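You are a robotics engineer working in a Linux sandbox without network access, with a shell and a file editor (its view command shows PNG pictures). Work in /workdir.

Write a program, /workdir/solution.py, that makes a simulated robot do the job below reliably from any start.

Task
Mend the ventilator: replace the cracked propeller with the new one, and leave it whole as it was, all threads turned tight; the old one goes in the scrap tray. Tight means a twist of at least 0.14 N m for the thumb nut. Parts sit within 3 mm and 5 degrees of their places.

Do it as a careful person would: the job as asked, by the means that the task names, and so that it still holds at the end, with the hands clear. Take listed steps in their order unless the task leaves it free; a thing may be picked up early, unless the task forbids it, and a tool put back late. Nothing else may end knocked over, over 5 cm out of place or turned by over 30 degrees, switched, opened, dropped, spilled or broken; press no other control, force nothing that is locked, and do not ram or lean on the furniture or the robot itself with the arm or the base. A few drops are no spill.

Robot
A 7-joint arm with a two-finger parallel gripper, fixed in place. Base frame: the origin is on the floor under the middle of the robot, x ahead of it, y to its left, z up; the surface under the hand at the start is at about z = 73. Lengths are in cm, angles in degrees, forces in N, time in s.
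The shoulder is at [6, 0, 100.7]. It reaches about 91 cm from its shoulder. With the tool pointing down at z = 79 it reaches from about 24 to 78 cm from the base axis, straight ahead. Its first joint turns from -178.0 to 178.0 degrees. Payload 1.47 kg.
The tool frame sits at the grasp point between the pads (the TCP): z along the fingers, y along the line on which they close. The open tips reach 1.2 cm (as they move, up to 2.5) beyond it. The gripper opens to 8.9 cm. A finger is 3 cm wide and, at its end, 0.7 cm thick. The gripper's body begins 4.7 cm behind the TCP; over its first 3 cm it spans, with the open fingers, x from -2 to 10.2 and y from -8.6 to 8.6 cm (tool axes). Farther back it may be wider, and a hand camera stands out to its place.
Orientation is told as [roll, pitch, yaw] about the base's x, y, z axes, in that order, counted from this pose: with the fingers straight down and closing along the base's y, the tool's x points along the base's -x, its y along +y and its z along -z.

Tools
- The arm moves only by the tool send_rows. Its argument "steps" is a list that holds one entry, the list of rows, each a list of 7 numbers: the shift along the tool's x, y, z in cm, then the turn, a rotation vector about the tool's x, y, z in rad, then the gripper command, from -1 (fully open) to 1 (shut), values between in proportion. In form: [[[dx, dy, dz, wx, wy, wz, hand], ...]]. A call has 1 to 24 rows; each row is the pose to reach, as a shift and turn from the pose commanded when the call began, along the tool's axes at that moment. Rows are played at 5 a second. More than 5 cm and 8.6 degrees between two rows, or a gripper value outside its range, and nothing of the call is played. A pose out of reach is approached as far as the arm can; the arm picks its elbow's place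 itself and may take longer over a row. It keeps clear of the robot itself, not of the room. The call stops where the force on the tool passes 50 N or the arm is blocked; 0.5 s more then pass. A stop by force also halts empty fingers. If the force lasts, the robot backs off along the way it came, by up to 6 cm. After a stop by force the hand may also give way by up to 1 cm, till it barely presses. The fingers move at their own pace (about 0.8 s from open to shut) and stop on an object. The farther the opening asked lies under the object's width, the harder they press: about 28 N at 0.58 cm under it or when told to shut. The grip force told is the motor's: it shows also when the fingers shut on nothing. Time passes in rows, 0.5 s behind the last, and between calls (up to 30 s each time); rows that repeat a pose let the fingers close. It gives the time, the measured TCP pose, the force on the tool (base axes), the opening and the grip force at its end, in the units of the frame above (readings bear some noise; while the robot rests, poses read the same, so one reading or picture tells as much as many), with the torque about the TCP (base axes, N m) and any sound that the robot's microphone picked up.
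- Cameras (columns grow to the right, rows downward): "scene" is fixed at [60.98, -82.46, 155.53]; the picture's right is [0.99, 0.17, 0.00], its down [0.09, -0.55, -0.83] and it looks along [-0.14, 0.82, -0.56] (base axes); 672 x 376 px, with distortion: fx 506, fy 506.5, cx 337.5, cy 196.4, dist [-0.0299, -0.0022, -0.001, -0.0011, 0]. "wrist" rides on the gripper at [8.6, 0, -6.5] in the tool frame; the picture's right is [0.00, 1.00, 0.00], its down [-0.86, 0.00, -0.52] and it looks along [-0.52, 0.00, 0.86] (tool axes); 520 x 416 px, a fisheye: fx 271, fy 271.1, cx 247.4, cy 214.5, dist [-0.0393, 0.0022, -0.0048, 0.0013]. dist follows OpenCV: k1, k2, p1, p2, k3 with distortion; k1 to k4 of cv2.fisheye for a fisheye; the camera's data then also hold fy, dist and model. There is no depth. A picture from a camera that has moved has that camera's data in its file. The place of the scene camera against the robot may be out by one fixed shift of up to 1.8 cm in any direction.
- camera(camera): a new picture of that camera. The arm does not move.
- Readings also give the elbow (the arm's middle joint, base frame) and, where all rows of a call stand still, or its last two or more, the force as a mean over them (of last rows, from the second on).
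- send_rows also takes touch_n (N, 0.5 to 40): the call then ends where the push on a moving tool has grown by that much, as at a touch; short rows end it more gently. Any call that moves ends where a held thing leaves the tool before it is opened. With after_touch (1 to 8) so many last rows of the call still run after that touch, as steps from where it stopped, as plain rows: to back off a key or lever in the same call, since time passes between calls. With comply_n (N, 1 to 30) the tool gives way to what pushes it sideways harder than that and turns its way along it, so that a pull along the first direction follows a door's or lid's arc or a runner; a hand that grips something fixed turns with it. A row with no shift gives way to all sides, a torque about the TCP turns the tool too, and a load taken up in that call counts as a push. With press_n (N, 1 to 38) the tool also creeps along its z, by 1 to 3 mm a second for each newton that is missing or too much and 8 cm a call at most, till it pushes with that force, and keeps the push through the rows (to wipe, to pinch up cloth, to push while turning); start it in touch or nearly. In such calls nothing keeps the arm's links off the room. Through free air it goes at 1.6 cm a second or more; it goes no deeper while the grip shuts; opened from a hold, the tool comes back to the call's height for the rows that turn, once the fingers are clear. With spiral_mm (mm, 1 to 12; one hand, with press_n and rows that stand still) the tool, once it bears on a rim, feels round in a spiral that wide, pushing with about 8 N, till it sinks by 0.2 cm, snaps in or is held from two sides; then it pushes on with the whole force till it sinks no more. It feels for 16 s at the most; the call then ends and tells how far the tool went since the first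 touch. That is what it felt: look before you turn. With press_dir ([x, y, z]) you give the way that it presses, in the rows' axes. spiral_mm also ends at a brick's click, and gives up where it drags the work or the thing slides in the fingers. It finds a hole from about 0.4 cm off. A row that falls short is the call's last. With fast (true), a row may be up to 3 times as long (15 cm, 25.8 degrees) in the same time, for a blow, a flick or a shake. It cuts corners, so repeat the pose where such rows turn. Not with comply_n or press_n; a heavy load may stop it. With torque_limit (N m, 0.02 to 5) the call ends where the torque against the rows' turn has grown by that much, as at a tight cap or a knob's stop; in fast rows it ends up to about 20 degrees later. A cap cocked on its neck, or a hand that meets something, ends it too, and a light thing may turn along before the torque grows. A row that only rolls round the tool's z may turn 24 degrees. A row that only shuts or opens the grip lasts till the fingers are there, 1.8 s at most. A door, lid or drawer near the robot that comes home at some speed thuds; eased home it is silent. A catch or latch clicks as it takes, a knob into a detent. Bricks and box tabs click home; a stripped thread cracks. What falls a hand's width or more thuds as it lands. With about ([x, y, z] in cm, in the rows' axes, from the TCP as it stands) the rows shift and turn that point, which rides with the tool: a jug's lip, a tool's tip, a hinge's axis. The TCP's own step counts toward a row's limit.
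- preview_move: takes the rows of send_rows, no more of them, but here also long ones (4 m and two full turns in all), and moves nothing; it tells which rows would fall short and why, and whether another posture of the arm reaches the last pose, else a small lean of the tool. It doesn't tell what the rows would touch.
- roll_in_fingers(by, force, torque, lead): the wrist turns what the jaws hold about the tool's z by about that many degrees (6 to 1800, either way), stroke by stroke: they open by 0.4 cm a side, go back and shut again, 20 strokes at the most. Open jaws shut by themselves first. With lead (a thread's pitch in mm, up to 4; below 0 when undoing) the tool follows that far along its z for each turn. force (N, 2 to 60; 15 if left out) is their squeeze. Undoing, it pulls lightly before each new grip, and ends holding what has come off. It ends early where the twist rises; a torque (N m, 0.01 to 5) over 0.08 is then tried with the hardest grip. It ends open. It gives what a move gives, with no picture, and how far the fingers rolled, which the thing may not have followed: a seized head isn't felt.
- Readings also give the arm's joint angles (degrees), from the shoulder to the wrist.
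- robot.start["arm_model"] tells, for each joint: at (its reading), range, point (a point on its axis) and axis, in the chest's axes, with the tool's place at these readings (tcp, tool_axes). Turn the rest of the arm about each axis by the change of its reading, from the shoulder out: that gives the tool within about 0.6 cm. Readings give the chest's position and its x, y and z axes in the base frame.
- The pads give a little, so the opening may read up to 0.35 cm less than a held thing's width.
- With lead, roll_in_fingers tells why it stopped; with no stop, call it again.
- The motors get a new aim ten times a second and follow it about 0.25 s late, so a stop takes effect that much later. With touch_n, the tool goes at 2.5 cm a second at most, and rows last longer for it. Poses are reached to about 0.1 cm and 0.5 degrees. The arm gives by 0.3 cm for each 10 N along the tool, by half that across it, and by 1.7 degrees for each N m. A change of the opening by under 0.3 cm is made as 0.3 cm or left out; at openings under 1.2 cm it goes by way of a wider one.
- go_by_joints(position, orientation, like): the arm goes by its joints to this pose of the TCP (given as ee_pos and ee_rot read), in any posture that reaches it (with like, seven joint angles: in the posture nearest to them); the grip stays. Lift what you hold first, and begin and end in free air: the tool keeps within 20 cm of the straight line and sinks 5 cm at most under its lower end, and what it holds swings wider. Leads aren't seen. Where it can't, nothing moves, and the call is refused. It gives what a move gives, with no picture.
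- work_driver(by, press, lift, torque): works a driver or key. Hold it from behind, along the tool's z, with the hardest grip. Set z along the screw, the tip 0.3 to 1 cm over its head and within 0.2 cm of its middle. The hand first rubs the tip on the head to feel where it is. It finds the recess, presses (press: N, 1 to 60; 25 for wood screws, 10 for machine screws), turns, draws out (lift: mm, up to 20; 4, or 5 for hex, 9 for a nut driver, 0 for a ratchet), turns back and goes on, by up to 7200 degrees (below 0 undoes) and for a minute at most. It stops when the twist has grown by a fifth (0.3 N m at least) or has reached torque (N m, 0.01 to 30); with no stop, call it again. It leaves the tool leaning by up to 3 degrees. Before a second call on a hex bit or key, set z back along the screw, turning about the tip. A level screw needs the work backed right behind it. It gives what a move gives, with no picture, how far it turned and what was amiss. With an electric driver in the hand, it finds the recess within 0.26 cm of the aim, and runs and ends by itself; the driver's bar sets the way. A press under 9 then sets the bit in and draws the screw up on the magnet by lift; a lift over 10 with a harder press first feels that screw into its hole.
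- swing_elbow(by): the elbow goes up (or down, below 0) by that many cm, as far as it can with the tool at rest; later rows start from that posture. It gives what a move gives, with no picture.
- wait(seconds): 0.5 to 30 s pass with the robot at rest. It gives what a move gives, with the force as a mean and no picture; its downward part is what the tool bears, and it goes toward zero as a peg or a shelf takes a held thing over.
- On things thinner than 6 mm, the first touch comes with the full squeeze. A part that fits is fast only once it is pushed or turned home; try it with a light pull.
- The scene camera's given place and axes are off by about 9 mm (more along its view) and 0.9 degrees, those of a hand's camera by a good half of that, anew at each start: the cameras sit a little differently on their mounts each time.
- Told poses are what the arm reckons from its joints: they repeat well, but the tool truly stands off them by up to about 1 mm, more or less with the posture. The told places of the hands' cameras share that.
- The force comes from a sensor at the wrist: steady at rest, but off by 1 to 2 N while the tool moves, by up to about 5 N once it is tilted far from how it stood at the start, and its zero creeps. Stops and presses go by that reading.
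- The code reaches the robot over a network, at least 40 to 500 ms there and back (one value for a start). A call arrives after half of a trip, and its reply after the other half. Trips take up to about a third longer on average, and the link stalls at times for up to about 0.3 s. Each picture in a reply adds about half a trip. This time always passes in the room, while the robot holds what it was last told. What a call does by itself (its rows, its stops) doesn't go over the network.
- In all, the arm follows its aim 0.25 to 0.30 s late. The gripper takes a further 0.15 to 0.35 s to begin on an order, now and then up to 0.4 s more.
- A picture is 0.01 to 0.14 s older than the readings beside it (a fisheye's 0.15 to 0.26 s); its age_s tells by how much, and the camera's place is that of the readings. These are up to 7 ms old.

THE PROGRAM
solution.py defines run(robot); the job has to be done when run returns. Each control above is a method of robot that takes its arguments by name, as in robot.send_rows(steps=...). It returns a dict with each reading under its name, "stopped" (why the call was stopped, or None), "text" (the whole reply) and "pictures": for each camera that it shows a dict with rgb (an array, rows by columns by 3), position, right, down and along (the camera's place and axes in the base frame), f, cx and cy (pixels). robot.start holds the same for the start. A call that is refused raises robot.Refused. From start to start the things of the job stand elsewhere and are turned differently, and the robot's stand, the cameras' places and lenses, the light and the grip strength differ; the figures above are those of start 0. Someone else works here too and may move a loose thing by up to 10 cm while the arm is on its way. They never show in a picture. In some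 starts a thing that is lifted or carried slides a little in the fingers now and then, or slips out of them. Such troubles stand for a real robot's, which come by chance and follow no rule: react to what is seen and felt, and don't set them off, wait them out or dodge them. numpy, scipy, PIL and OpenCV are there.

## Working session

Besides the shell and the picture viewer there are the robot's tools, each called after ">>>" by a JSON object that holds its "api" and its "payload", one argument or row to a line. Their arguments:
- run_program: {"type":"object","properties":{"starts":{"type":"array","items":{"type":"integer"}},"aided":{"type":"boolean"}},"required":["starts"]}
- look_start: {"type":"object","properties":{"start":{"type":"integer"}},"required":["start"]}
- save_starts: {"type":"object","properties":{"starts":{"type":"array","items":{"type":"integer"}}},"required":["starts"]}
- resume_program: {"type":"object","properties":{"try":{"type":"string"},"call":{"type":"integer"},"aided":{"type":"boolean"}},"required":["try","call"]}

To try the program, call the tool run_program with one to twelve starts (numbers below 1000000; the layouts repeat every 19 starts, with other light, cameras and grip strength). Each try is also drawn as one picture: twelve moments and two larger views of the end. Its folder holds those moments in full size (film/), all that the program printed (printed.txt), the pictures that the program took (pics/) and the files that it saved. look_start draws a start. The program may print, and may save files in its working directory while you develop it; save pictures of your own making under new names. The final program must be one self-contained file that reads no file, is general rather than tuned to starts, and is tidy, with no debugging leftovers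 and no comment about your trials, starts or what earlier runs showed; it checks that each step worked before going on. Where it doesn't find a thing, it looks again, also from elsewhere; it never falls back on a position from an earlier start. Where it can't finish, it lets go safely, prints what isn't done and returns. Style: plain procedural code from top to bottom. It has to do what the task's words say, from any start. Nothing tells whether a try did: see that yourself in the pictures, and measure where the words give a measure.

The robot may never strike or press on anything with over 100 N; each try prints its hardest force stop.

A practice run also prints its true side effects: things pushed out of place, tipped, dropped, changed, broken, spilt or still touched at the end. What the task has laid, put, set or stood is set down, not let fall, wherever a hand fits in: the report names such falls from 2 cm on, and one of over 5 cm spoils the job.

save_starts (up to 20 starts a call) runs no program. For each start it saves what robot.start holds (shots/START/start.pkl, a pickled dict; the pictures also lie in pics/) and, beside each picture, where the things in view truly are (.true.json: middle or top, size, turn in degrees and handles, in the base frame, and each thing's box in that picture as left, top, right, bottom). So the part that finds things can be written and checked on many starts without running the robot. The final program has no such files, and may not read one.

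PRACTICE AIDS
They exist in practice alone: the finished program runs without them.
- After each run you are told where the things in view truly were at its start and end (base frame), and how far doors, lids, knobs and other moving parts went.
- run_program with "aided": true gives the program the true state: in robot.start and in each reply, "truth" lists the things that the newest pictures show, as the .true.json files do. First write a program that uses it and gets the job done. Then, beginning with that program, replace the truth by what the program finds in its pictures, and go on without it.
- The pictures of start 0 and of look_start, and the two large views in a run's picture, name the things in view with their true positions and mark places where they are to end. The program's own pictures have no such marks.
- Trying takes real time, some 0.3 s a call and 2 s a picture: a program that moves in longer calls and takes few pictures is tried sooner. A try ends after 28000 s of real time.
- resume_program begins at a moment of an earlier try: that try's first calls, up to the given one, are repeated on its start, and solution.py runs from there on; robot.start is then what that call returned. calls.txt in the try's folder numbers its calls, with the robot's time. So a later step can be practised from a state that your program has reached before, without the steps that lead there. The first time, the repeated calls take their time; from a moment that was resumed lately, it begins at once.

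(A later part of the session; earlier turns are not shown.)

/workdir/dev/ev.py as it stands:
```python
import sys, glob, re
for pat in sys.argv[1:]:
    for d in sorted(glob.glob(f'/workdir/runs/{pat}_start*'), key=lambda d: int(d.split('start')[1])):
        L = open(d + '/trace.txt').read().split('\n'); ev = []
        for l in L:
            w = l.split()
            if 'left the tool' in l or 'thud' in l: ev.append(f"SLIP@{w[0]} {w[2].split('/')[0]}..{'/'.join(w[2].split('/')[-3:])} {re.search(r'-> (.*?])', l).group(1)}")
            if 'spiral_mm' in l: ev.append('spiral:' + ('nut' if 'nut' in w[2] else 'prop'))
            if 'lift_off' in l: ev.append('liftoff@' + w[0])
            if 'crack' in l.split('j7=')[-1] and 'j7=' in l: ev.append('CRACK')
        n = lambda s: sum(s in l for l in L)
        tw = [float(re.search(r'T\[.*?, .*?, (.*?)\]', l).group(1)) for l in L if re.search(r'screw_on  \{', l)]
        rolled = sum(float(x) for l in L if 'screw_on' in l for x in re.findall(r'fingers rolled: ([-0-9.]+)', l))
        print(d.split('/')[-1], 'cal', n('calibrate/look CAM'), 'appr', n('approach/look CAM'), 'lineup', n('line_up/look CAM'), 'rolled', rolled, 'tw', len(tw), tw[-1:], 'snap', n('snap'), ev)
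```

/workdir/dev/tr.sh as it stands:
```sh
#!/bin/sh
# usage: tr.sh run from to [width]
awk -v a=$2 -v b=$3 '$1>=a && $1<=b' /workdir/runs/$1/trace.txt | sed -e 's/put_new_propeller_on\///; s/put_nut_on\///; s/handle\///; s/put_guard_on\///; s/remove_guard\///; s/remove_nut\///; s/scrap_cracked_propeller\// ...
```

>>> {"api": "run_program", "payload": {
  "starts": [44,45,46,47,48,49,50,51,52,53,54,55],
  "aided": true
}}

```text
start 44: the program ran to its end; ended at 657 s after 246 calls; force stops 0; side effects: none; picture: runs/023_start44/film.png
truly, at the start (base frame, cm): ventilator middle [52.8, 39.4, 79.6], turned -41.0 degrees; new propeller middle [67.0, 20.1, 74.6], turned -141.0 degrees; thumb nut middle [52.8, 39.4, 86.1], turned -41.0 degrees; wire guard middle [52.8, 39.4, 87.5], turned -41.0 degrees; cracked propeller middle [52.8, 39.4, 83.4], turned -41.0 degrees; scrap top [30.5, 59.9, 73.4], turned -55.0 degrees; scrap tray middle [30.5, 59.9, 74.2], turned -55.0 degrees
truly, at the end (base frame, cm): ventilator middle [52.8, 39.4, 79.6], turned -41.0 degrees; new propeller middle [52.8, 39.4, 83.4], turned -138.0 degrees; thumb nut middle [52.8, 39.4, 86.1], turned 24.0 degrees; wire guard middle [52.8, 39.4, 87.5], turned -41.0 degrees; cracked propeller middle [30.5, 60.0, 75.0], turned 44.0 degrees; scrap top [30.5, 59.9, 73.4], turned -55.0 degrees
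The ventilator is mended.

start 45: the program ran to its end; ended at 730 s after 252 calls; force stops 0; side effects: none; picture: runs/023_start45/film.png
truly, at the start (base frame, cm): ventilator middle [46.3, 33.2, 79.6], turned -46.0 degrees; new propeller middle [55.4, 7.8, 74.6], turned -171.0 degrees; thumb nut middle [46.3, 33.2, 86.1], turned -46.0 degrees; wire guard middle [46.3, 33.2, 87.5], turned -46.0 degrees; cracked propeller middle [46.3, 33.2, 83.4], turned -46.0 degrees; scrap top [25.7, 47.9, 73.4], turned -23.0 degrees
truly, at the end (base frame, cm): ventilator middle [46.2, 33.2, 79.6], turned -46.0 degrees; new propeller middle [46.2, 33.1, 83.4], turned 128.0 degrees; thumb nut middle [46.2, 33.2, 86.1], turned 18.0 degrees; wire guard middle [46.2, 33.2, 87.5], turned -46.0 degrees; cracked propeller middle [25.6, 47.9, 75.0], turned 43.0 degrees; scrap top [25.7, 47.9, 73.4], turned -23.0 degrees; scrap tray middle [25.7, 47.9, 74.2], turned -23.0 degrees
The ventilator is mended.

start 46: the program ran to its end; ended at 902 s after 311 calls; force stops 0; side effects: none; picture: runs/023_start46/film.png
truly, at the start (base frame, cm): ventilator middle [55.9, 41.4, 79.6], turned -43.0 degrees; new propeller middle [69.3, 18.6, 74.6], turned -164.0 degrees; thumb nut middle [55.9, 41.4, 86.1], turned -43.0 degrees; wire guard middle [55.9, 41.4, 87.5], turned -43.0 degrees; cracked propeller middle [55.9, 41.4, 83.4], turned -43.0 degrees; scrap top [32.1, 53.1, 73.4], turned -58.0 degrees
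truly, at the end (base frame, cm): ventilator middle [55.9, 41.4, 79.6], turned -43.0 degrees; new propeller middle [55.9, 41.4, 83.4], turned 129.0 degrees; thumb nut middle [55.9, 41.4, 86.1], turned 20.0 degrees; wire guard middle [55.9, 41.4, 87.5], turned -43.0 degrees; cracked propeller middle [31.7, 52.9, 75.0], turned 39.0 degrees; scrap top [32.1, 53.1, 73.4], turned -58.0 degrees; scrap tray middle [32.1, 53.1, 74.2], turned -58.0 degrees
The ventilator is mended.

start 47: the program ran to its end; ended at 649 s after 245 calls; force stops 0; side effects: none; picture: runs/023_start47/film.png
truly, at the start (base frame, cm): ventilator middle [46.9, 45.2, 79.6], turned -57.0 degrees; new propeller middle [66.4, 21.3, 74.6], turned -170.0 degrees; thumb nut middle [46.9, 45.2, 86.1], turned -57.0 degrees; wire guard middle [46.9, 45.2, 87.5], turned -57.0 degrees; cracked propeller middle [46.9, 45.2, 83.4], turned -57.0 degrees; scrap top [17.6, 57.9, 73.4], turned -67.0 degrees; scrap tray middle [17.6, 57.9, 74.2], turned -67.0 degrees
truly, at the end (base frame, cm): ventilator middle [46.8, 45.1, 79.6], turned -57.0 degrees; new propeller middle [46.8, 45.1, 83.4], turned -156.0 degrees; thumb nut middle [46.8, 45.1, 86.1], turned 3.0 degrees; wire guard middle [46.8, 45.1, 87.5], turned -58.0 degrees; cracked propeller middle [17.6, 57.9, 75.0], turned -34.0 degrees; scrap top [17.6, 57.9, 73.4], turned -67.0 degrees
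The ventilator is mended.

start 48: the program ran to its end; ended at 656 s after 243 calls; force stops 0; side effects: none; picture: runs/023_start48/film.png
truly, at the start (base frame, cm): ventilator middle [45.2, 29.0, 79.6], turned -48.0 degrees; new propeller middle [64.5, 12.4, 74.6], turned 80.0 degrees; thumb nut middle [45.2, 29.0, 86.1], turned -48.0 degrees; wire guard middle [45.2, 29.0, 87.5], turned -48.0 degrees; cracked propeller middle [45.2, 29.0, 83.4], turned -48.0 degrees; scrap top [23.3, 44.7, 73.4], turned -27.0 degrees
truly, at the end (base frame, cm): ventilator middle [45.2, 29.0, 79.6], turned -48.0 degrees; new propeller middle [45.2, 29.1, 83.4], turned 35.0 degrees; thumb nut middle [45.2, 29.0, 86.1], turned 14.0 degrees; wire guard middle [45.2, 29.0, 87.5], turned -49.0 degrees; cracked propeller middle [23.2, 44.8, 75.0], turned 42.0 degrees; scrap top [23.3, 44.7, 73.4], turned -27.0 degrees; scrap tray middle [23.3, 44.7, 74.2], turned -27.0 degrees
The ventilator is mended.

start 49: the program ran to its end; ended at 740 s after 257 calls; force stops 0; side effects: none; picture: runs/023_start49/film.png
truly, at the start (base frame, cm): ventilator middle [44.5, 49.6, 79.6], turned -46.0 degrees; new propeller middle [69.0, 28.2, 74.6], turned 47.0 degrees; thumb nut middle [44.5, 49.6, 86.1], turned -46.0 degrees; wire guard middle [44.5, 49.6, 87.5], turned -46.0 degrees; cracked propeller middle [44.5, 49.6, 83.4], turned -46.0 degrees; scrap top [23.0, 67.3, 73.4], turned -15.0 degrees; scrap tray middle [23.0, 67.3, 74.2], turned -15.0 degrees
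truly, at the end (base frame, cm): ventilator middle [44.6, 49.6, 79.6], turned -46.0 degrees; new propeller middle [44.5, 49.6, 83.4], turned 128.0 degrees; thumb nut middle [44.6, 49.6, 86.1], turned -172.0 degrees; wire guard middle [44.6, 49.6, 87.5], turned -47.0 degrees; cracked propeller middle [23.3, 67.4, 75.0], turned 39.0 degrees; scrap top [23.0, 67.3, 73.4], turned -15.0 degrees
The ventilator is mended.

start 50: the program ran to its end; ended at 723 s after 243 calls; force stops 0; side effects: none; picture: runs/023_start50/film.png
truly, at the start (base frame, cm): ventilator middle [44.2, 35.0, 79.6], turned -40.0 degrees; new propeller middle [60.1, 13.1, 74.6], turned 92.0 degrees; thumb nut middle [44.2, 35.0, 86.1], turned -40.0 degrees; wire guard middle [44.2, 35.0, 87.5], turned -40.0 degrees; cracked propeller middle [44.2, 35.0, 83.4], turned -40.0 degrees; scrap top [25.5, 52.1, 73.4], turned -47.0 degrees; scrap tray middle [25.5, 52.1, 74.2], turned -47.0 degrees; ventilator leaflet middle [55.8, 59.9, 86.3], turned -38.0 degrees
truly, at the end (base frame, cm): ventilator middle [44.2, 35.0, 79.6], turned -40.0 degrees; new propeller middle [44.2, 35.0, 83.4], turned 39.0 degrees; thumb nut middle [44.2, 35.0, 86.1], turned 27.0 degrees; wire guard middle [44.2, 35.0, 87.5], turned -40.0 degrees; cracked propeller middle [25.5, 52.2, 75.0], turned 45.0 degrees; scrap top [25.5, 52.1, 73.4], turned -47.0 degrees; scrap tray middle [25.5, 52.1, 74.2], turned -47.0 degrees
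The ventilator is mended.

start 51: the program ran to its end; ended at 737 s after 249 calls; force stops 0; side effects: none; picture: runs/023_start51/film.png
truly, at the start (base frame, cm): ventilator middle [41.8, 44.5, 79.6], turned -43.0 degrees; new propeller middle [59.4, 26.8, 74.6], turned 75.0 degrees; thumb nut middle [41.8, 44.5, 86.1], turned -43.0 degrees; wire guard middle [41.8, 44.5, 87.5], turned -43.0 degrees; cracked propeller middle [41.8, 44.5, 83.4], turned -43.0 degrees; scrap top [24.4, 64.1, 73.4], turned -66.0 degrees
truly, at the end (base frame, cm): ventilator middle [41.8, 44.5, 79.6], turned -44.0 degrees; new propeller middle [41.8, 44.5, 83.4], turned 129.0 degrees; thumb nut middle [41.8, 44.5, 86.1], turned -174.0 degrees; wire guard middle [41.8, 44.5, 87.5], turned -47.0 degrees; cracked propeller middle [24.4, 64.2, 75.0], turned 48.0 degrees; scrap top [24.4, 64.1, 73.4], turned -66.0 degrees
The ventilator is mended.

start 52: the program ran to its end; ended at 733 s after 250 calls; force stops 0; side effects: none; picture: runs/023_start52/film.png
truly, at the start (base frame, cm): ventilator middle [46.6, 31.3, 79.6], turned -24.0 degrees; new propeller middle [68.4, 6.8, 74.6], turned -139.0 degrees; thumb nut middle [46.6, 31.3, 86.1], turned -24.0 degrees; wire guard middle [46.6, 31.3, 87.5], turned -24.0 degrees; cracked propeller middle [46.6, 31.3, 83.4], turned -24.0 degrees; scrap top [29.1, 54.5, 73.4], turned -49.0 degrees; scrap tray middle [29.1, 54.5, 74.2], turned -49.0 degrees
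truly, at the end (base frame, cm): ventilator middle [46.5, 31.3, 79.6], turned -24.0 degrees; new propeller middle [46.5, 31.3, 83.4], turned -119.0 degrees; thumb nut middle [46.5, 31.3, 86.1], turned -152.0 degrees; wire guard middle [46.5, 31.3, 87.5], turned -23.0 degrees; cracked propeller middle [29.1, 54.7, 75.0], turned 39.0 degrees; scrap top [29.1, 54.5, 73.4], turned -49.0 degrees
The ventilator is mended.

start 53: the program ran to its end; ended at 515 s after 211 calls; force stops 1, the hardest at 50 N; side effects: none; picture: runs/023_start53/film.png
truly, at the start (base frame, cm): ventilator middle [43.9, 36.0, 79.6], turned -46.0 degrees; new propeller middle [55.3, 11.1, 74.6], turned -117.0 degrees; thumb nut middle [43.9, 36.0, 86.1], turned -46.0 degrees; wire guard middle [43.9, 36.0, 87.5], turned -46.0 degrees; cracked propeller middle [43.9, 36.0, 83.4], turned -46.0 degrees; scrap top [22.0, 46.7, 73.4], turned -48.0 degrees; scrap tray middle [22.0, 46.7, 74.2], turned -48.0 degrees
truly, at the end (base frame, cm): 
The nut is not in the fingers; looking for it.
Stopped: the arm was stopped: stopped in row 3: the force on the tool passed its limit at 50 N (the readings are from after the stop); the commanded pose is now the measured one. Not done: screw the nut on tight, snap the guard on

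start 54: the program ran to its end; ended at 658 s after 244 calls; force stops 0; side effects: none; picture: runs/023_start54/film.png
truly, at the start (base frame, cm): ventilator middle [38.5, 39.5, 79.6], turned -57.0 degrees; new propeller middle [52.3, 19.0, 74.6], turned 126.0 degrees; thumb nut middle [38.5, 39.5, 86.1], turned -57.0 degrees; wire guard middle [38.5, 39.5, 87.5], turned -57.0 degrees; cracked propeller middle [38.5, 39.5, 83.4], turned -57.0 degrees; scrap top [22.9, 61.0, 73.4], turned -46.0 degrees; scrap tray middle [22.9, 61.0, 74.2], turned -46.0 degrees
truly, at the end (base frame, cm): ventilator middle [38.5, 39.5, 79.6], turned -57.0 degrees; new propeller middle [38.5, 39.5, 83.4], turned 114.0 degrees; thumb nut middle [38.5, 39.5, 86.1], turned -2.0 degrees; wire guard middle [38.5, 39.5, 87.5], turned -57.0 degrees; cracked propeller middle [22.7, 61.2, 75.0], turned -39.0 degrees; scrap top [22.9, 61.0, 73.4], turned -46.0 degrees
The ventilator is mended.

start 55: the program ran to its end; ended at 768 s after 311 calls; force stops 0; side effects: none; picture: runs/023_start55/film.png
truly, at the start (base frame, cm): ventilator middle [52.3, 51.3, 79.6], turned -31.0 degrees; new propeller middle [74.7, 34.3, 74.6], turned 88.0 degrees; thumb nut middle [52.3, 51.3, 86.1], turned -31.0 degrees; wire guard middle [52.3, 51.3, 87.5], turned -31.0 degrees; cracked propeller middle [52.3, 51.3, 83.4], turned -31.0 degrees; scrap top [23.4, 57.9, 73.4], turned -52.0 degrees; scrap tray middle [23.4, 57.9, 74.2], turned -52.0 degrees
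truly, at the end (base frame, cm): ventilator middle [52.2, 51.4, 79.6], turned -31.0 degrees; new propeller middle [52.3, 51.4, 83.4], turned 53.0 degrees; thumb nut middle [52.2, 51.4, 86.1], turned 34.0 degrees; wire guard middle [52.2, 51.4, 87.5], turned -31.0 degrees; cracked propeller middle [23.3, 58.0, 75.0], turned 49.0 degrees; scrap top [23.4, 57.9, 73.4], turned -52.0 degrees
The guard is not in the fingers; looking for it.
The ventilator is mended.
```

```bash
cd /workdir; python3 dev/ev.py 023 | cut -c1-220; dev/tr.sh 023_start53 183 211 250 | grep -v " wait " | sed -e 's/CAM.*thumb/CAM thumb/; s/; wire.*//'
```

```text
023_start44 cal 10 appr 9 lineup 6 rolled 2162.0 tw 2 [0.22] snap 1 []
023_start45 cal 10 appr 9 lineup 6 rolled 2162.0 tw 3 [0.21] snap 1 []
023_start46 cal 20 appr 12 lineup 6 rolled 2161.0 tw 2 [0.24] snap 1 []
023_start47 cal 10 appr 9 lineup 6 rolled 2161.0 tw 1 [0.25] snap 1 []
023_start48 cal 10 appr 9 lineup 6 rolled 2161.0 tw 1 [0.21] snap 1 []
023_start49 cal 10 appr 9 lineup 6 rolled 2161.0 tw 4 [0.21] snap 1 ['spiral:prop', 'spiral:nut']
023_start50 cal 10 appr 9 lineup 6 rolled 2114.0 tw 1 [0.24] snap 1 []
023_start51 cal 10 appr 9 lineup 7 rolled 2161.0 tw 1 [0.21] snap 1 []
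023_start52 cal 10 appr 9 lineup 6 rolled 2120.0 tw 2 [0.24] snap 1 []
023_start53 cal 10 appr 7 lineup 2 rolled 0 tw 0 [] snap 0 ['SLIP@188 handle..line_up/travel/move [42.53, 30.75, 94.1]']
023_start54 cal 10 appr 9 lineup 6 rolled 2161.0 tw 2 [0.35] snap 1 []
023_start55 cal 10 appr 17 lineup 6 rolled 2161.0 tw 2 [0.26] snap 1 []
184 take/approach/look CAM thumb [38.3, 13.1, 74.0] 133.0 0
185 t477.4 take/squeeze/set_fingers/stay  {'n': 1, 'd': [0.0, 0.0, 0.0]} -> [38.29, 13.02, 75.94] [-0.1, 0.1, -40.4] F[-0.16, 0.21, 0.18] T[-0.02, -0.01, 0.01] g2.96 j7=-93.2 
186 t479.1 take/move  {'touch_n': 6, 'n': 5, 'd': [0.0, -0.0, -1.51]} -> [38.29, 12.99, 77.41] [-0.1, 0.1, -40.4] F[0.3, -0.2, -0.2] T[0.03, 0.05, 0.0] g2.96 j7=-98.0 
187 t481.5 take/rise/move  {'n': 8, 'd': [0.03, -0.03, -16.59]} -> [38.2, 12.99, 94.04] [0.1, 0.0, -40.3] F[0.0, 0.1, 0.1] T[0.0, 0.0, 0.0] g2.96 j7=-92.4 
188 t483.6 fit_nut/slide_on_shaft/line_up/travel/move  {'n': 9, 'd': [10.53, 21.18, 0.08]} -> [42.53, 30.75, 94.1] [-0.2, -0.3, 1.3] F[0.2, 0.7, -0.1] T[-0.09, 0.04, 0.0] g2.13 j7=-149.3 heard: thud | stopped in row 7: the held thing left the tool; t
189 t485.1 let_go/set_fingers/stay  {'n': 1, 'd': [0.0, 0.0, 0.0]} -> [42.52, 30.76, 94.11] [-0.2, -0.3, 1.4] F[0.02, 0.17, 0.11] T[-0.01, 0.04, 0.0] g4.85 j7=-149.3 
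190 t486.7 let_go/move  {'n': 4, 'd': [-0.01, -0.01, -2.5]} -> [42.55, 30.77, 96.59] [-0.1, -0.3, 1.4] F[0.0, 0.0, 0.0] T[0.02, 0.0, 0.0] g4.85 j7=-146.1 
191 t487.7 take/approach/set_fingers/stay  {'n': 1, 'd': [0.0, 0.0, 0.0]} -> [42.56, 30.76, 96.57] [-0.2, -0.3, 1.4] F[0.06, 0.21, 0.05] T[-0.03, 0.02, 0.0] g4.85 j7=-146.1 
192 t490.0 take/approach/travel/move  {'n': 8, 'd': [0.04, -0.0, 2.57]} -> [42.49, 30.72, 94.0] [0.3, 0.2, -50.2] F[0.0, -0.1, -0.3] T[0.03, 0.0, 0.0] g4.85 j7=-104.3 
193 t491.4 take/approach/locate_housing/search/travel/move  {'n': 3, 'd': [3.14, 4.41, 0.03]} -> [43.88, 36.02, 94.01] [-0.1, -0.1, -50.2] F[0.1, 0.1, 0.3] T[-0.01, 0.01, 0.0] g4.85 j7=-105.2 
195 take/approach/locate_housing/search/look CAM 
196 t494.4 take/approach/locate/search/travel/move  {'n': 3, 'd': [-3.18, -4.39, 0.02]} -> [42.54, 30.72, 94.0] [0.0, -0.1, -50.2] F[0.3, 0.0, 0.5] T[0.0, 0.05, 0.01] g4.85 j7=-103.9 
198 take/approach/locate/search/look CAM 
199 t498.9 take/approach/locate/search/travel/move  {'n': 10, 'd': [0.04, 0.02, -0.0]} -> [42.5, 30.74, 93.97] [0.0, 0.2, 20.1] F[0.2, 0.1, 0.3] T[0.0, 0.03, 0.01] g4.85 j7=-166.2 
201 take/approach/locate/search/look CAM 
202 t502.0 take/approach/locate/search/travel/move  {'n': 3, 'd': [4.72, -7.1, -0.01]} -> [40.62, 22.44, 94.01] [0.3, 0.0, 20.0] F[0.1, 0.2, 0.1] T[-0.02, 0.03, 0.0] g4.85 j7=-150.5 
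204 take/approach/locate/search/look CAM 
205 t506.5 take/approach/travel/move  {'n': 10, 'd': [0.04, 0.13, 0.03]} -> [40.49, 22.56, 94.01] [0.1, 0.0, -50.0] F[0.2, 0.2, 0.1] T[-0.02, 0.03, 0.0] g4.85 j7=-86.3 
206 t508.2 take/approach/move  {'n': 5, 'd': [0.0, 0.01, 11.06]} -> [40.47, 22.53, 82.91] [0.0, 0.0, -50.0] F[-0.3, -0.1, 0.1] T[0.02, -0.05, 0.0] g4.85 j7=-100.5 
208 take/approach/look CAM 
209 t511.1 take/approach/move  {'n': 3, 'd': [-0.36, -0.11, 4.18]} -> [40.49, 22.53, 81.5] [0.2, 0.0, -49.9] F[0.2, 0.1, -0.1] T[-0.02, 0.04, 0.0] g4.85 j7=-103.9 stops so far: 1, the hardest at 50 N | stopped in row 3: the force on the tool passed i
210 t513.3 withdraw/rise/move  {'n': 7, 'd': [-0.0, 0.04, -12.5]} -> [40.56, 22.52, 94.07] [-0.3, 0.1, -49.9] F[-0.1, -0.4, 0.1] T[0.07, -0.01, 0.01] g4.85 j7=-87.6 stops so far: 1, the hardest at 50 N
211 t515.0 withdraw/move  {'n': 5, 'd': [-0.06, 0.66, -14.93]} -> [41.1, 22.95, 108.95] [0.3, 0.0, -56.9] F[0.0, 0.1, 0.3] T[-0.01, 0.0, 0.0] g4.85 j7=-79.3 stops so far: 1, the hardest at 50 N
```

View /workdir/runs/023_start53/film.png

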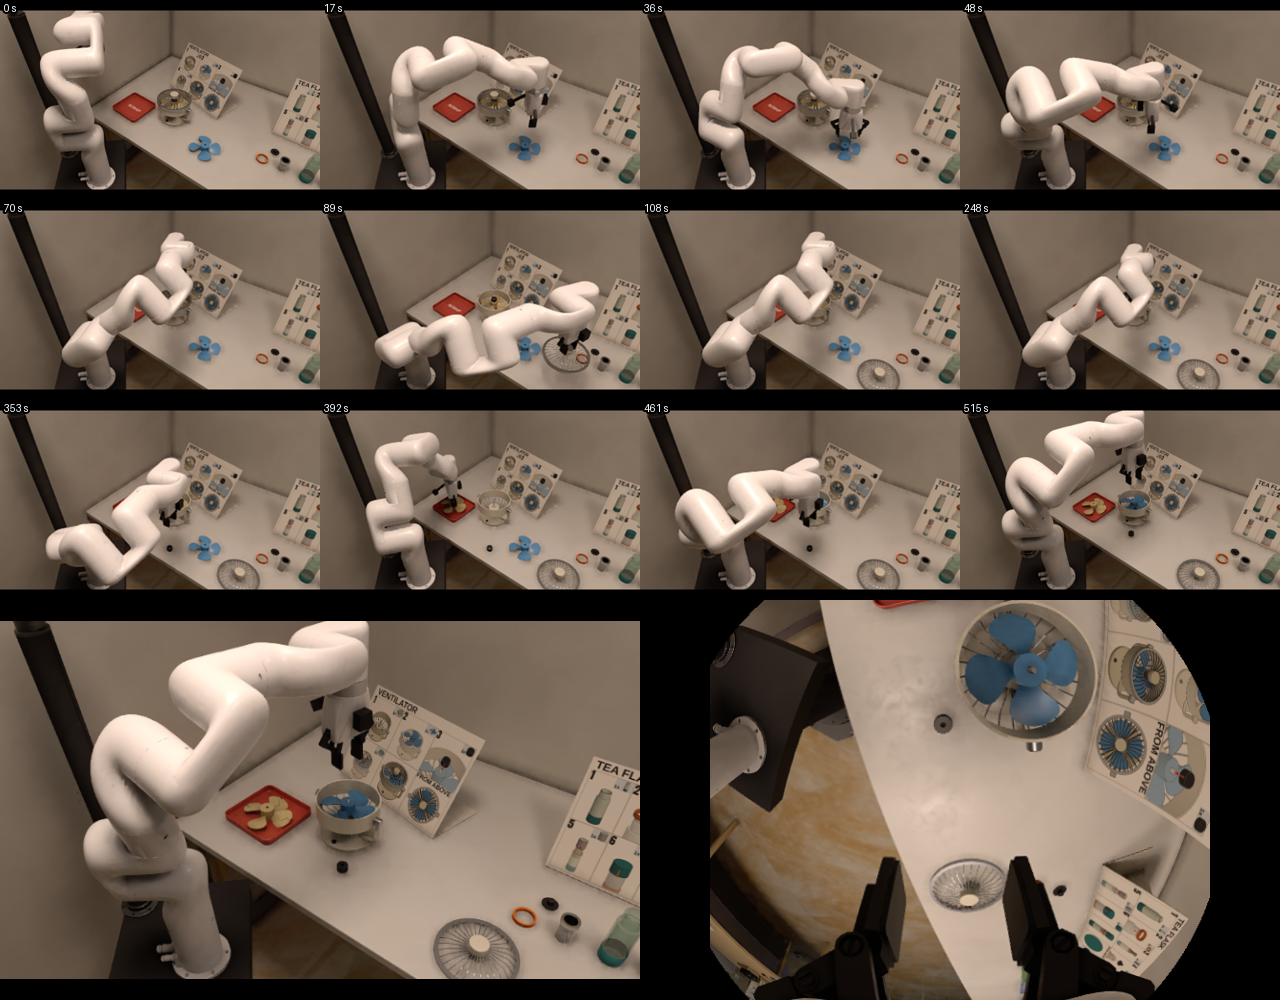

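```bash
cd /workdir; grep "calibrate/look CAM" runs/023_start46/trace.txt | sed -e 's/CAM.*new/new/; s/; thumb.*//' | cut -c1-70 | head -8; grep -n "put_guard_on" runs/023_start55/trace.txt | head -1 | cut -c1-10;  dev/tr.sh 023_start55 243 285 200 | grep -v " wait " | sed -e 's/CAM.*wire/CAM wire/; s/; cracked.*//; s/{.n.: [0-9]*, .d.: [^}]*}//; s/T\[[^]]*\]//'
```

```text
11 prepare/calibrate/look new [69.3, 18.6, 74.6] -164.0 0
14 prepare/calibrate/look new [75.2, 18.9, 74.6] -164.0 0
17 prepare/calibrate/look new [75.2, 18.9, 74.6] -164.0 0
20 prepare/calibrate/look new [75.2, 18.9, 74.6] -164.0 0
23 prepare/calibrate/look new [75.2, 18.9, 74.6] -164.0 0
26 prepare/calibrate/look new [75.2, 18.9, 74.6] -164.0 0
29 prepare/calibrate/look new [75.2, 18.9, 74.6] -164.0 0
32 prepare/calibrate/look new [75.2, 18.9, 74.6] -164.0 0
254:254 t6
243 t676.7 fit_nut/screw_on/move   -> [52.32, 51.27, 87.93] [-0.1, -0.1, -168.5] F[-0.6, 0.5, 0.4]  g4.35 j7=38.1 
244 t678.1 fit_nut/screw_on/squeeze/set_fingers/stay   -> [52.3, 51.32, 87.93] [-0.2, -0.1, -168.3] F[-0.46, 1.31, 0.62]  g2.96 j7=37.9 
245 t679.2 fit_nut/screw_on   -> [52.31, 51.32, 87.93] [-0.1, -0.1, -168.5] F[-0.3, 1.6, 0.7]  g2.96 j7=38.1 
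246 t680.3 fit_nut/screw_on   -> [52.31, 51.32, 87.93] [-0.2, -0.2, -168.7] F[-0.6, 0.5, 0.9]  g2.96 j7=38.3 
247 t681.8 fit_nut/let_go/set_fingers/stay   -> [52.3, 51.32, 87.93] [-0.2, -0.2, -169.2] F[-0.53, 0.66, 0.69]  g4.76 j7=38.8 
248 t683.2 fit_nut/let_go/move   -> [52.29, 51.26, 90.47] [0.3, 0.1, -169.2] F[-0.4, 0.8, 0.7]  g4.79 j7=38.9 
249 t684.5 fit_nut/let_go/rise/move   -> [51.95, 50.8, 94.0] [-0.1, -0.3, -169.2] F[-0.5, 0.8, 0.6]  g4.79 j7=38.5 
251 fit_nut/locate_housing/search/look CAM wire [52.3, 27.7, 75.2] -22.0 0
253 fit_nut/locate/search/look CAM wire [52.3, 27.7, 75.2] -22.0 0
254 t688.5 take/approach/set_fingers/stay   -> [51.96, 50.8, 93.96] [-0.1, -0.3, -169.2] F[-0.48, 0.58, 0.62]  g6.48 j7=38.5 
255 t692.8 take/approach/travel/move   -> [52.38, 27.62, 93.98] [0.0, -0.1, -30.1] F[-0.7, 1.0, 0.5]  g6.48 j7=-113.6 
257 take/approach/locate/search/look CAM wire [52.3, 27.7, 75.2] -22.0 0
258 t695.3 take/approach/travel/move   -> [52.3, 27.68, 93.98] [0.0, -0.1, -29.7] F[-0.4, 1.0, 0.7]  g6.48 j7=-113.9 
259 t696.8 take/approach/move   -> [52.36, 27.73, 85.27] [0.2, -0.2, -30.2] F[-0.6, 0.9, 0.8]  g6.48 j7=-110.7 
261 take/approach/look CAM wire [52.3, 27.7, 75.2] -22.0 0
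262 t699.4 take/approach/move   -> [52.31, 27.71, 80.94] [0.1, 0.4, -30.2] F[-0.6, 0.6, 0.8]  g6.48 j7=-109.5 
263 t700.5 take/approach/move   -> [52.46, 27.69, 81.07] [-0.1, -0.1, -29.7] F[-0.5, 0.8, 0.6]  g6.48 j7=-109.5 
265 take/approach/look CAM wire [52.3, 27.7, 75.2] -22.0 0
266 t703.9 take/approach/move  {'touch_n': 3, 'n': 7, 'd': [0.08, -0.02, 2.84]} -> [52.41, 27.72, 78.24] [-0.1, 0.0, -30.2] F[-0.6, 1.0, 0.9]  g6.48 j7=-107.8 
268 take/approach/look CAM wire [52.3, 27.7, 75.2] -22.0 0
269 t706.6 take/squeeze/set_fingers/stay   -> [52.41, 27.73, 78.26] [-0.1, 0.0, -30.2] F[-0.61, 0.85, 0.93]  g4.28 j7=-107.8 
270 t708.1 take/move  {'touch_n': 6, 'n': 4, 'd': [0.0, -0.0, -1.46]} -> [52.43, 27.73, 79.85] [0.0, -0.1, -30.2] F[-1.2, 0.6, 3.7]  g3.52 j7=-108.5 
271 t709.5 let_go/set_fingers/stay   -> [52.45, 27.72, 79.67] [0.0, -0.1, -30.2] F[-0.95, 0.75, 1.88]  g6.48 j7=-108.4 
272 t711.0 let_go/move   -> [52.38, 27.71, 82.18] [0.0, -0.1, -30.2] F[-0.6, 0.9, 0.9]  g6.48 j7=-109.4 
273 t712.9 let_go/rise/move   -> [52.37, 27.7, 94.05] [0.0, -0.1, -30.2] F[-0.6, 1.1, 0.7]  g6.48 j7=-113.3 
274 t713.8 take/approach/set_fingers/stay   -> [52.37, 27.7, 94.01] [0.0, -0.1, -30.2] F[-0.56, 1.12, 0.61]  g6.48 j7=-113.3 
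275 t714.8 take/approach/travel/move   -> [52.5, 27.73, 94.03] [0.1, 0.1, -29.9] F[-0.6, 1.1, 0.7]  g6.48 j7=-113.8 
277 take/approach/locate/search/look CAM wire [52.4, 27.8, 75.2] -21.0 0
278 t717.3 take/approach/travel/move   -> [52.35, 27.75, 94.01] [0.1, 0.1, -29.9] F[-0.5, 0.8, 0.7]  g6.48 j7=-113.7 
279 t718.8 take/approach/move   -> [52.45, 27.7, 85.14] [0.0, 0.1, -29.9] F[-0.6, 0.8, 0.7]  g6.48 j7=-111.0 
281 take/approach/look CAM wire [52.4, 27.8, 75.2] -21.0 0
282 t721.5 take/approach/move   -> [52.4, 27.71, 81.03] [-0.3, -0.2, -29.9] F[-0.6, 0.9, 0.7]  g6.53 j7=-108.8 
284 take/approach/look CAM wire [52.4, 27.8, 75.2] -21.0 0
285 t724.9 take/approach/move  {'touch_n': 3, 'n': 7, 'd': [0.0, 0.04, 2.8]} -> [52.38, 27.77, 78.2] [-0.2, 0.3, -30.4] F[-0.7, 1.0, 0.9]  g6.48 j7=-107.5 
```

```bash
cd /workdir; ls; wc -l src/*.py; cat dev/build.sh; cat src/1_head.py
```

```text
dev
old
pics
runs
shots
solution.py
src
start0
  103 src/1_head.py
  295 src/2_vision.py
  105 src/3_motion.py
  499 src/4_job.py
 1002 total
cd /workdir; cat src/1_head.py src/2_vision.py src/3_motion.py src/4_job.py > dev/sol.py
cp dev/sol.py solution.py; [ "$1" = hook ] && cat dev/hook.py >> solution.py; python3 -m pyflakes dev/sol.py 2>/dev/null; python3 -c "import ast;ast.parse(open('/workdir/solution.py').read())"; wc -l solution.py
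"""Mend the ventilator: guard off, thumb nut off, cracked propeller into the scrap tray,
new propeller on, thumb nut on and tight, guard snapped back on.

Lengths are in cm and angles in degrees. A part's place is the middle of its top.
"""
import cv2
import numpy as np
from scipy.optimize import least_squares, minimize
from scipy.spatial.transform import Rotation

TABLE = 73.0
TRAVEL = TABLE + 21.0       # height of the TCP at which a held part clears the ventilator
RIM = TABLE + 13.3          # top of the housing
SHAFT_TIP = TABLE + 13.25
HOUSING_RADIUS = 10.8       # with its pivots
TRAY_FLOOR = TABLE + 0.4
TRAY_SIDE = 18.8
PITCH = 0.125               # of the nut's thread
THREAD_TURNS = 6
TIGHT = 0.22                # N m

# Outlines are arcs about an upright axis: radius, depth under the top, and first and last
# angle counted from the side that faces the camera.
HOUSING = [(8.38, 0.25, 0, 360), (8.41, 5.0, 60, 300)]
GUARD = [(8.33, 3.55, 0, 360), (9.27, 3.42, 0, 360), (2.1, 0.08, 0, 360)]
NUT = [(1.46, 0.56, 70, 290)]
NUT_HELD = [(1.35, 0.29, 110, 250), (1.31, 2.26, -55, 55)]
HUB = [(2.12, 0.06, 0, 360), (0.42, 0.05, 0, 360)]
HUB_HELD = [(2.1, 0.0, 0, 360), (0.42, 0.0, 0, 360), (2.07, 3.22, -30, 30)]

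# width: between the pads; grip: how far the TCP stands over the top; seat: top when fitted.
PROPELLER = dict(width=4.1, opening=5.6, height=3.2, radius=7.7, grip=1.1, seat=TABLE + 12.0,
                 outline=HUB, held_outline=HUB_HELD)
PARTS = {
    "guard": dict(width=4.32, opening=6.5, height=4.42, radius=9.3, grip=0.8, seat=TABLE + 16.72,
                  outline=GUARD, held_outline=GUARD),
    "nut": dict(width=2.96, opening=4.8, height=2.1, radius=1.5, grip=0.85, seat=TABLE + 14.1,
                outline=NUT, held_outline=NUT_HELD),
    "cracked propeller": PROPELLER,
    "new propeller": PROPELLER,
}

UP = np.array([0.0, 0.0, 1.0])
POINTING_DOWN = np.diag([-1.0, 1.0, -1.0])

arm = {}        # the robot, its last reading and what it holds
eye = {}        # the hand camera's mounting error and white balance
where = {}      # the last seen place of each thing
heading = {}    # how each part is turned about the vertical
table_map = {}  # the bare part of the table


class Trouble(Exception):
    """The job cannot go on."""


class Slipped(Exception):
    """The held part has left the fingers."""


# ---------------------------------------------------------------- geometry

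def unit(angle):
    return np.array([np.cos(np.radians(angle)), np.sin(np.radians(angle))])


def distance(a, b):
    """Level distance."""
    return np.linalg.norm(np.asarray(a)[..., :2] - np.asarray(b)[..., :2], axis=-1)


def at(place, z):
    return np.array([place[0], place[1], z], float)


def wrapped(angle, period=360):
    return (angle + period / 2) % period - period / 2


def bearing(place):
    x, y = np.asarray(place)[:2] - arm["shoulder"][:2]
    return np.degrees(np.arctan2(y, x))


def polar(angle, radius, z):
    return at(arm["shoulder"][:2] + radius * unit(angle), z)


def reach(z):
    """How far from the shoulder's axis the TCP gets at this height, pointing down."""
    return 7.0 + np.sqrt(64.3 ** 2 - (z + 24.7 - arm["shoulder"][2]) ** 2)


def towards(place, z, short=0.0):
    """The point over a place, or as near to it as the arm reaches."""
    return polar(bearing(place), min(distance(place, arm["shoulder"]), reach(z) - 0.3) - short, z)


def attitude(yaw, lean=0.0):
    """The tool's axes; a lean swings the fingers about their closing line, to the camera's side."""
    return Rotation.from_euler("ZY", [yaw, lean], degrees=True).as_matrix() @ POINTING_DOWN
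```

```bash
cd /workdir; cat src/3_motion.py
```

```text
# ---------------------------------------------------------------- motion

def note(reply):
    """Take in a reading. The last joint tells which full turn the yaw is in."""
    arm["reply"] = reply
    arm["p"] = np.array(reply["ee_pos"], float)
    arm["R"] = Rotation.from_euler("xyz", reply["ee_rot"], degrees=True).as_matrix() @ POINTING_DOWN
    expected = bearing(arm["p"]) - 180 - reply["joint angles"][6]
    arm["yaw"] = expected + wrapped(np.degrees(np.arctan2(-arm["R"][0, 1], arm["R"][1, 1])) - expected)
    arm["lean"] = np.degrees(np.arcsin(arm["R"][2, 0]))
    if arm["holds"] and not gripping(arm["holds"]):
        raise Slipped
    return reply


def gripping(name):
    return abs(arm["reply"]["finger_gap"] - PARTS[name]["width"]) < 0.45


def send(rows, **options):
    steps = [[[*map(float, row), arm["hand"]] for row in rows]]
    return note(arm["robot"].send_rows(steps=steps, **options))


def stay(rows, **options):
    return send([np.zeros(6)] * rows, **options)


def set_fingers(gap):
    arm.update(hand=float(np.clip(1 - 2 * gap / 8.9, -1, 1)), holds=None)
    stay(1)


def squeeze(name):
    set_fingers(PARTS[name]["width"] - 0.85)


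def move(point, yaw=None, lean=0.0, step=4.0, within=0.4, touch=None):
    """Go straight to a pose. With touch, end at a push of so many newtons and tell whether there was one."""
    yaw = arm["yaw"] if yaw is None else yaw
    options = {"touch_n": touch} if touch else {}
    arrivals = 0
    for _ in range(8):
        share = min(1, 160 / max(abs(yaw - arm["yaw"]), 1), 22 * step / max(np.linalg.norm(point - arm["p"]), 1e-6))
        shift = share * (point - arm["p"]) @ arm["R"]
        turn = Rotation.from_matrix(arm["R"].T @ attitude(arm["yaw"] + share * (yaw - arm["yaw"]), lean)).as_rotvec()
        count = max(1, int(np.ceil(max(np.linalg.norm(shift) / step, np.degrees(np.linalg.norm(turn)) / 8.2))))
        rows = [np.append(shift, turn) * min(k / count, 1) for k in range(1, count + 2)]
        stopped = send(rows, **options)["stopped"]
        if stopped and touch:
            return True
        if stopped:
            raise Trouble("the arm was stopped: " + stopped)
        arrivals += share == 1
        askew = np.degrees(Rotation.from_matrix(arm["R"].T @ attitude(yaw, lean)).magnitude())
        if arrivals and (touch or arrivals == 3 or np.linalg.norm(point - arm["p"]) < within and askew < 0.5 + 3 * within):
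            break
    if np.linalg.norm(point - arm["p"]) > 2:
        raise Trouble("the arm does not get where it has to")
    return False


def rise(lean=0.0):
    """Up to the travel height: straight up as far as the arm reaches, then drawing in."""
    if arm["p"][2] < TRAVEL - 0.6:
        if distance(arm["p"], towards(arm["p"], TRAVEL)) > 1:
            move(arm["p"] + 3 * UP if arm["lean"] > 5 else towards(arm["p"], arm["p"][2] + 3), lean=arm["lean"], step=1.5)
        move(towards(arm["p"], TRAVEL), lean=lean, step=2.5)


def travel(place, yaw, lean=0.0, z=TRAVEL):
    rise(lean)
    move(towards(place, z), yaw, lean, step=3.0 if arm["holds"] else 4.5)


def look():
    """A picture from the hand, once the arm has settled."""
    note(arm["robot"].wait(seconds=0.5))
    picture = arm["robot"].camera(camera="wrist")["pictures"]["wrist"]
    if "white" not in eye:
        eye["white"] = white_of(picture)
    return view_of(picture, eye["mount"], eye["white"])


def clear_yaw(name, place, wanted, period=5):
    """Of the yaws that differ from the wanted one by whole periods, the nearest that the wrist
    allows and that keeps the hand off the housing and the fingers off the other parts."""
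    yaws = wanted + period * np.arange(-720 // period, 720 // period)
    yaws = yaws[np.abs(yaws - bearing(place) + 180) <= 162]

    def clearance(yaw):
        hand = place + np.array([(11, 0, 0), (9, 3, 0), (9, -3, 0), (0, 8.6, 0), (0, -8.6, 0), (-7, 0, 0)]) @ attitude(yaw).T
        fingers = place + np.array([(x, y, 0) for x in (-1.5, 1.5) for y in (-4, 4)]) @ attitude(yaw).T
        gaps = [distance(fingers, where[other]).min() - PARTS[other]["radius"] for other in PARTS if other != name]
        return min(distance(hand, where["housing"]).min() - HOUSING_RADIUS, 2, *gaps)

    if on_ventilator(place):
        return min(yaws, key=lambda yaw: abs(yaw - bearing(place) + 90))
    return max(yaws, key=lambda yaw: 100 * clearance(yaw) - abs(yaw - bearing(place) + 60))


def on_ventilator(place):
    return distance(place, where["housing"]) < HOUSING_RADIUS
```

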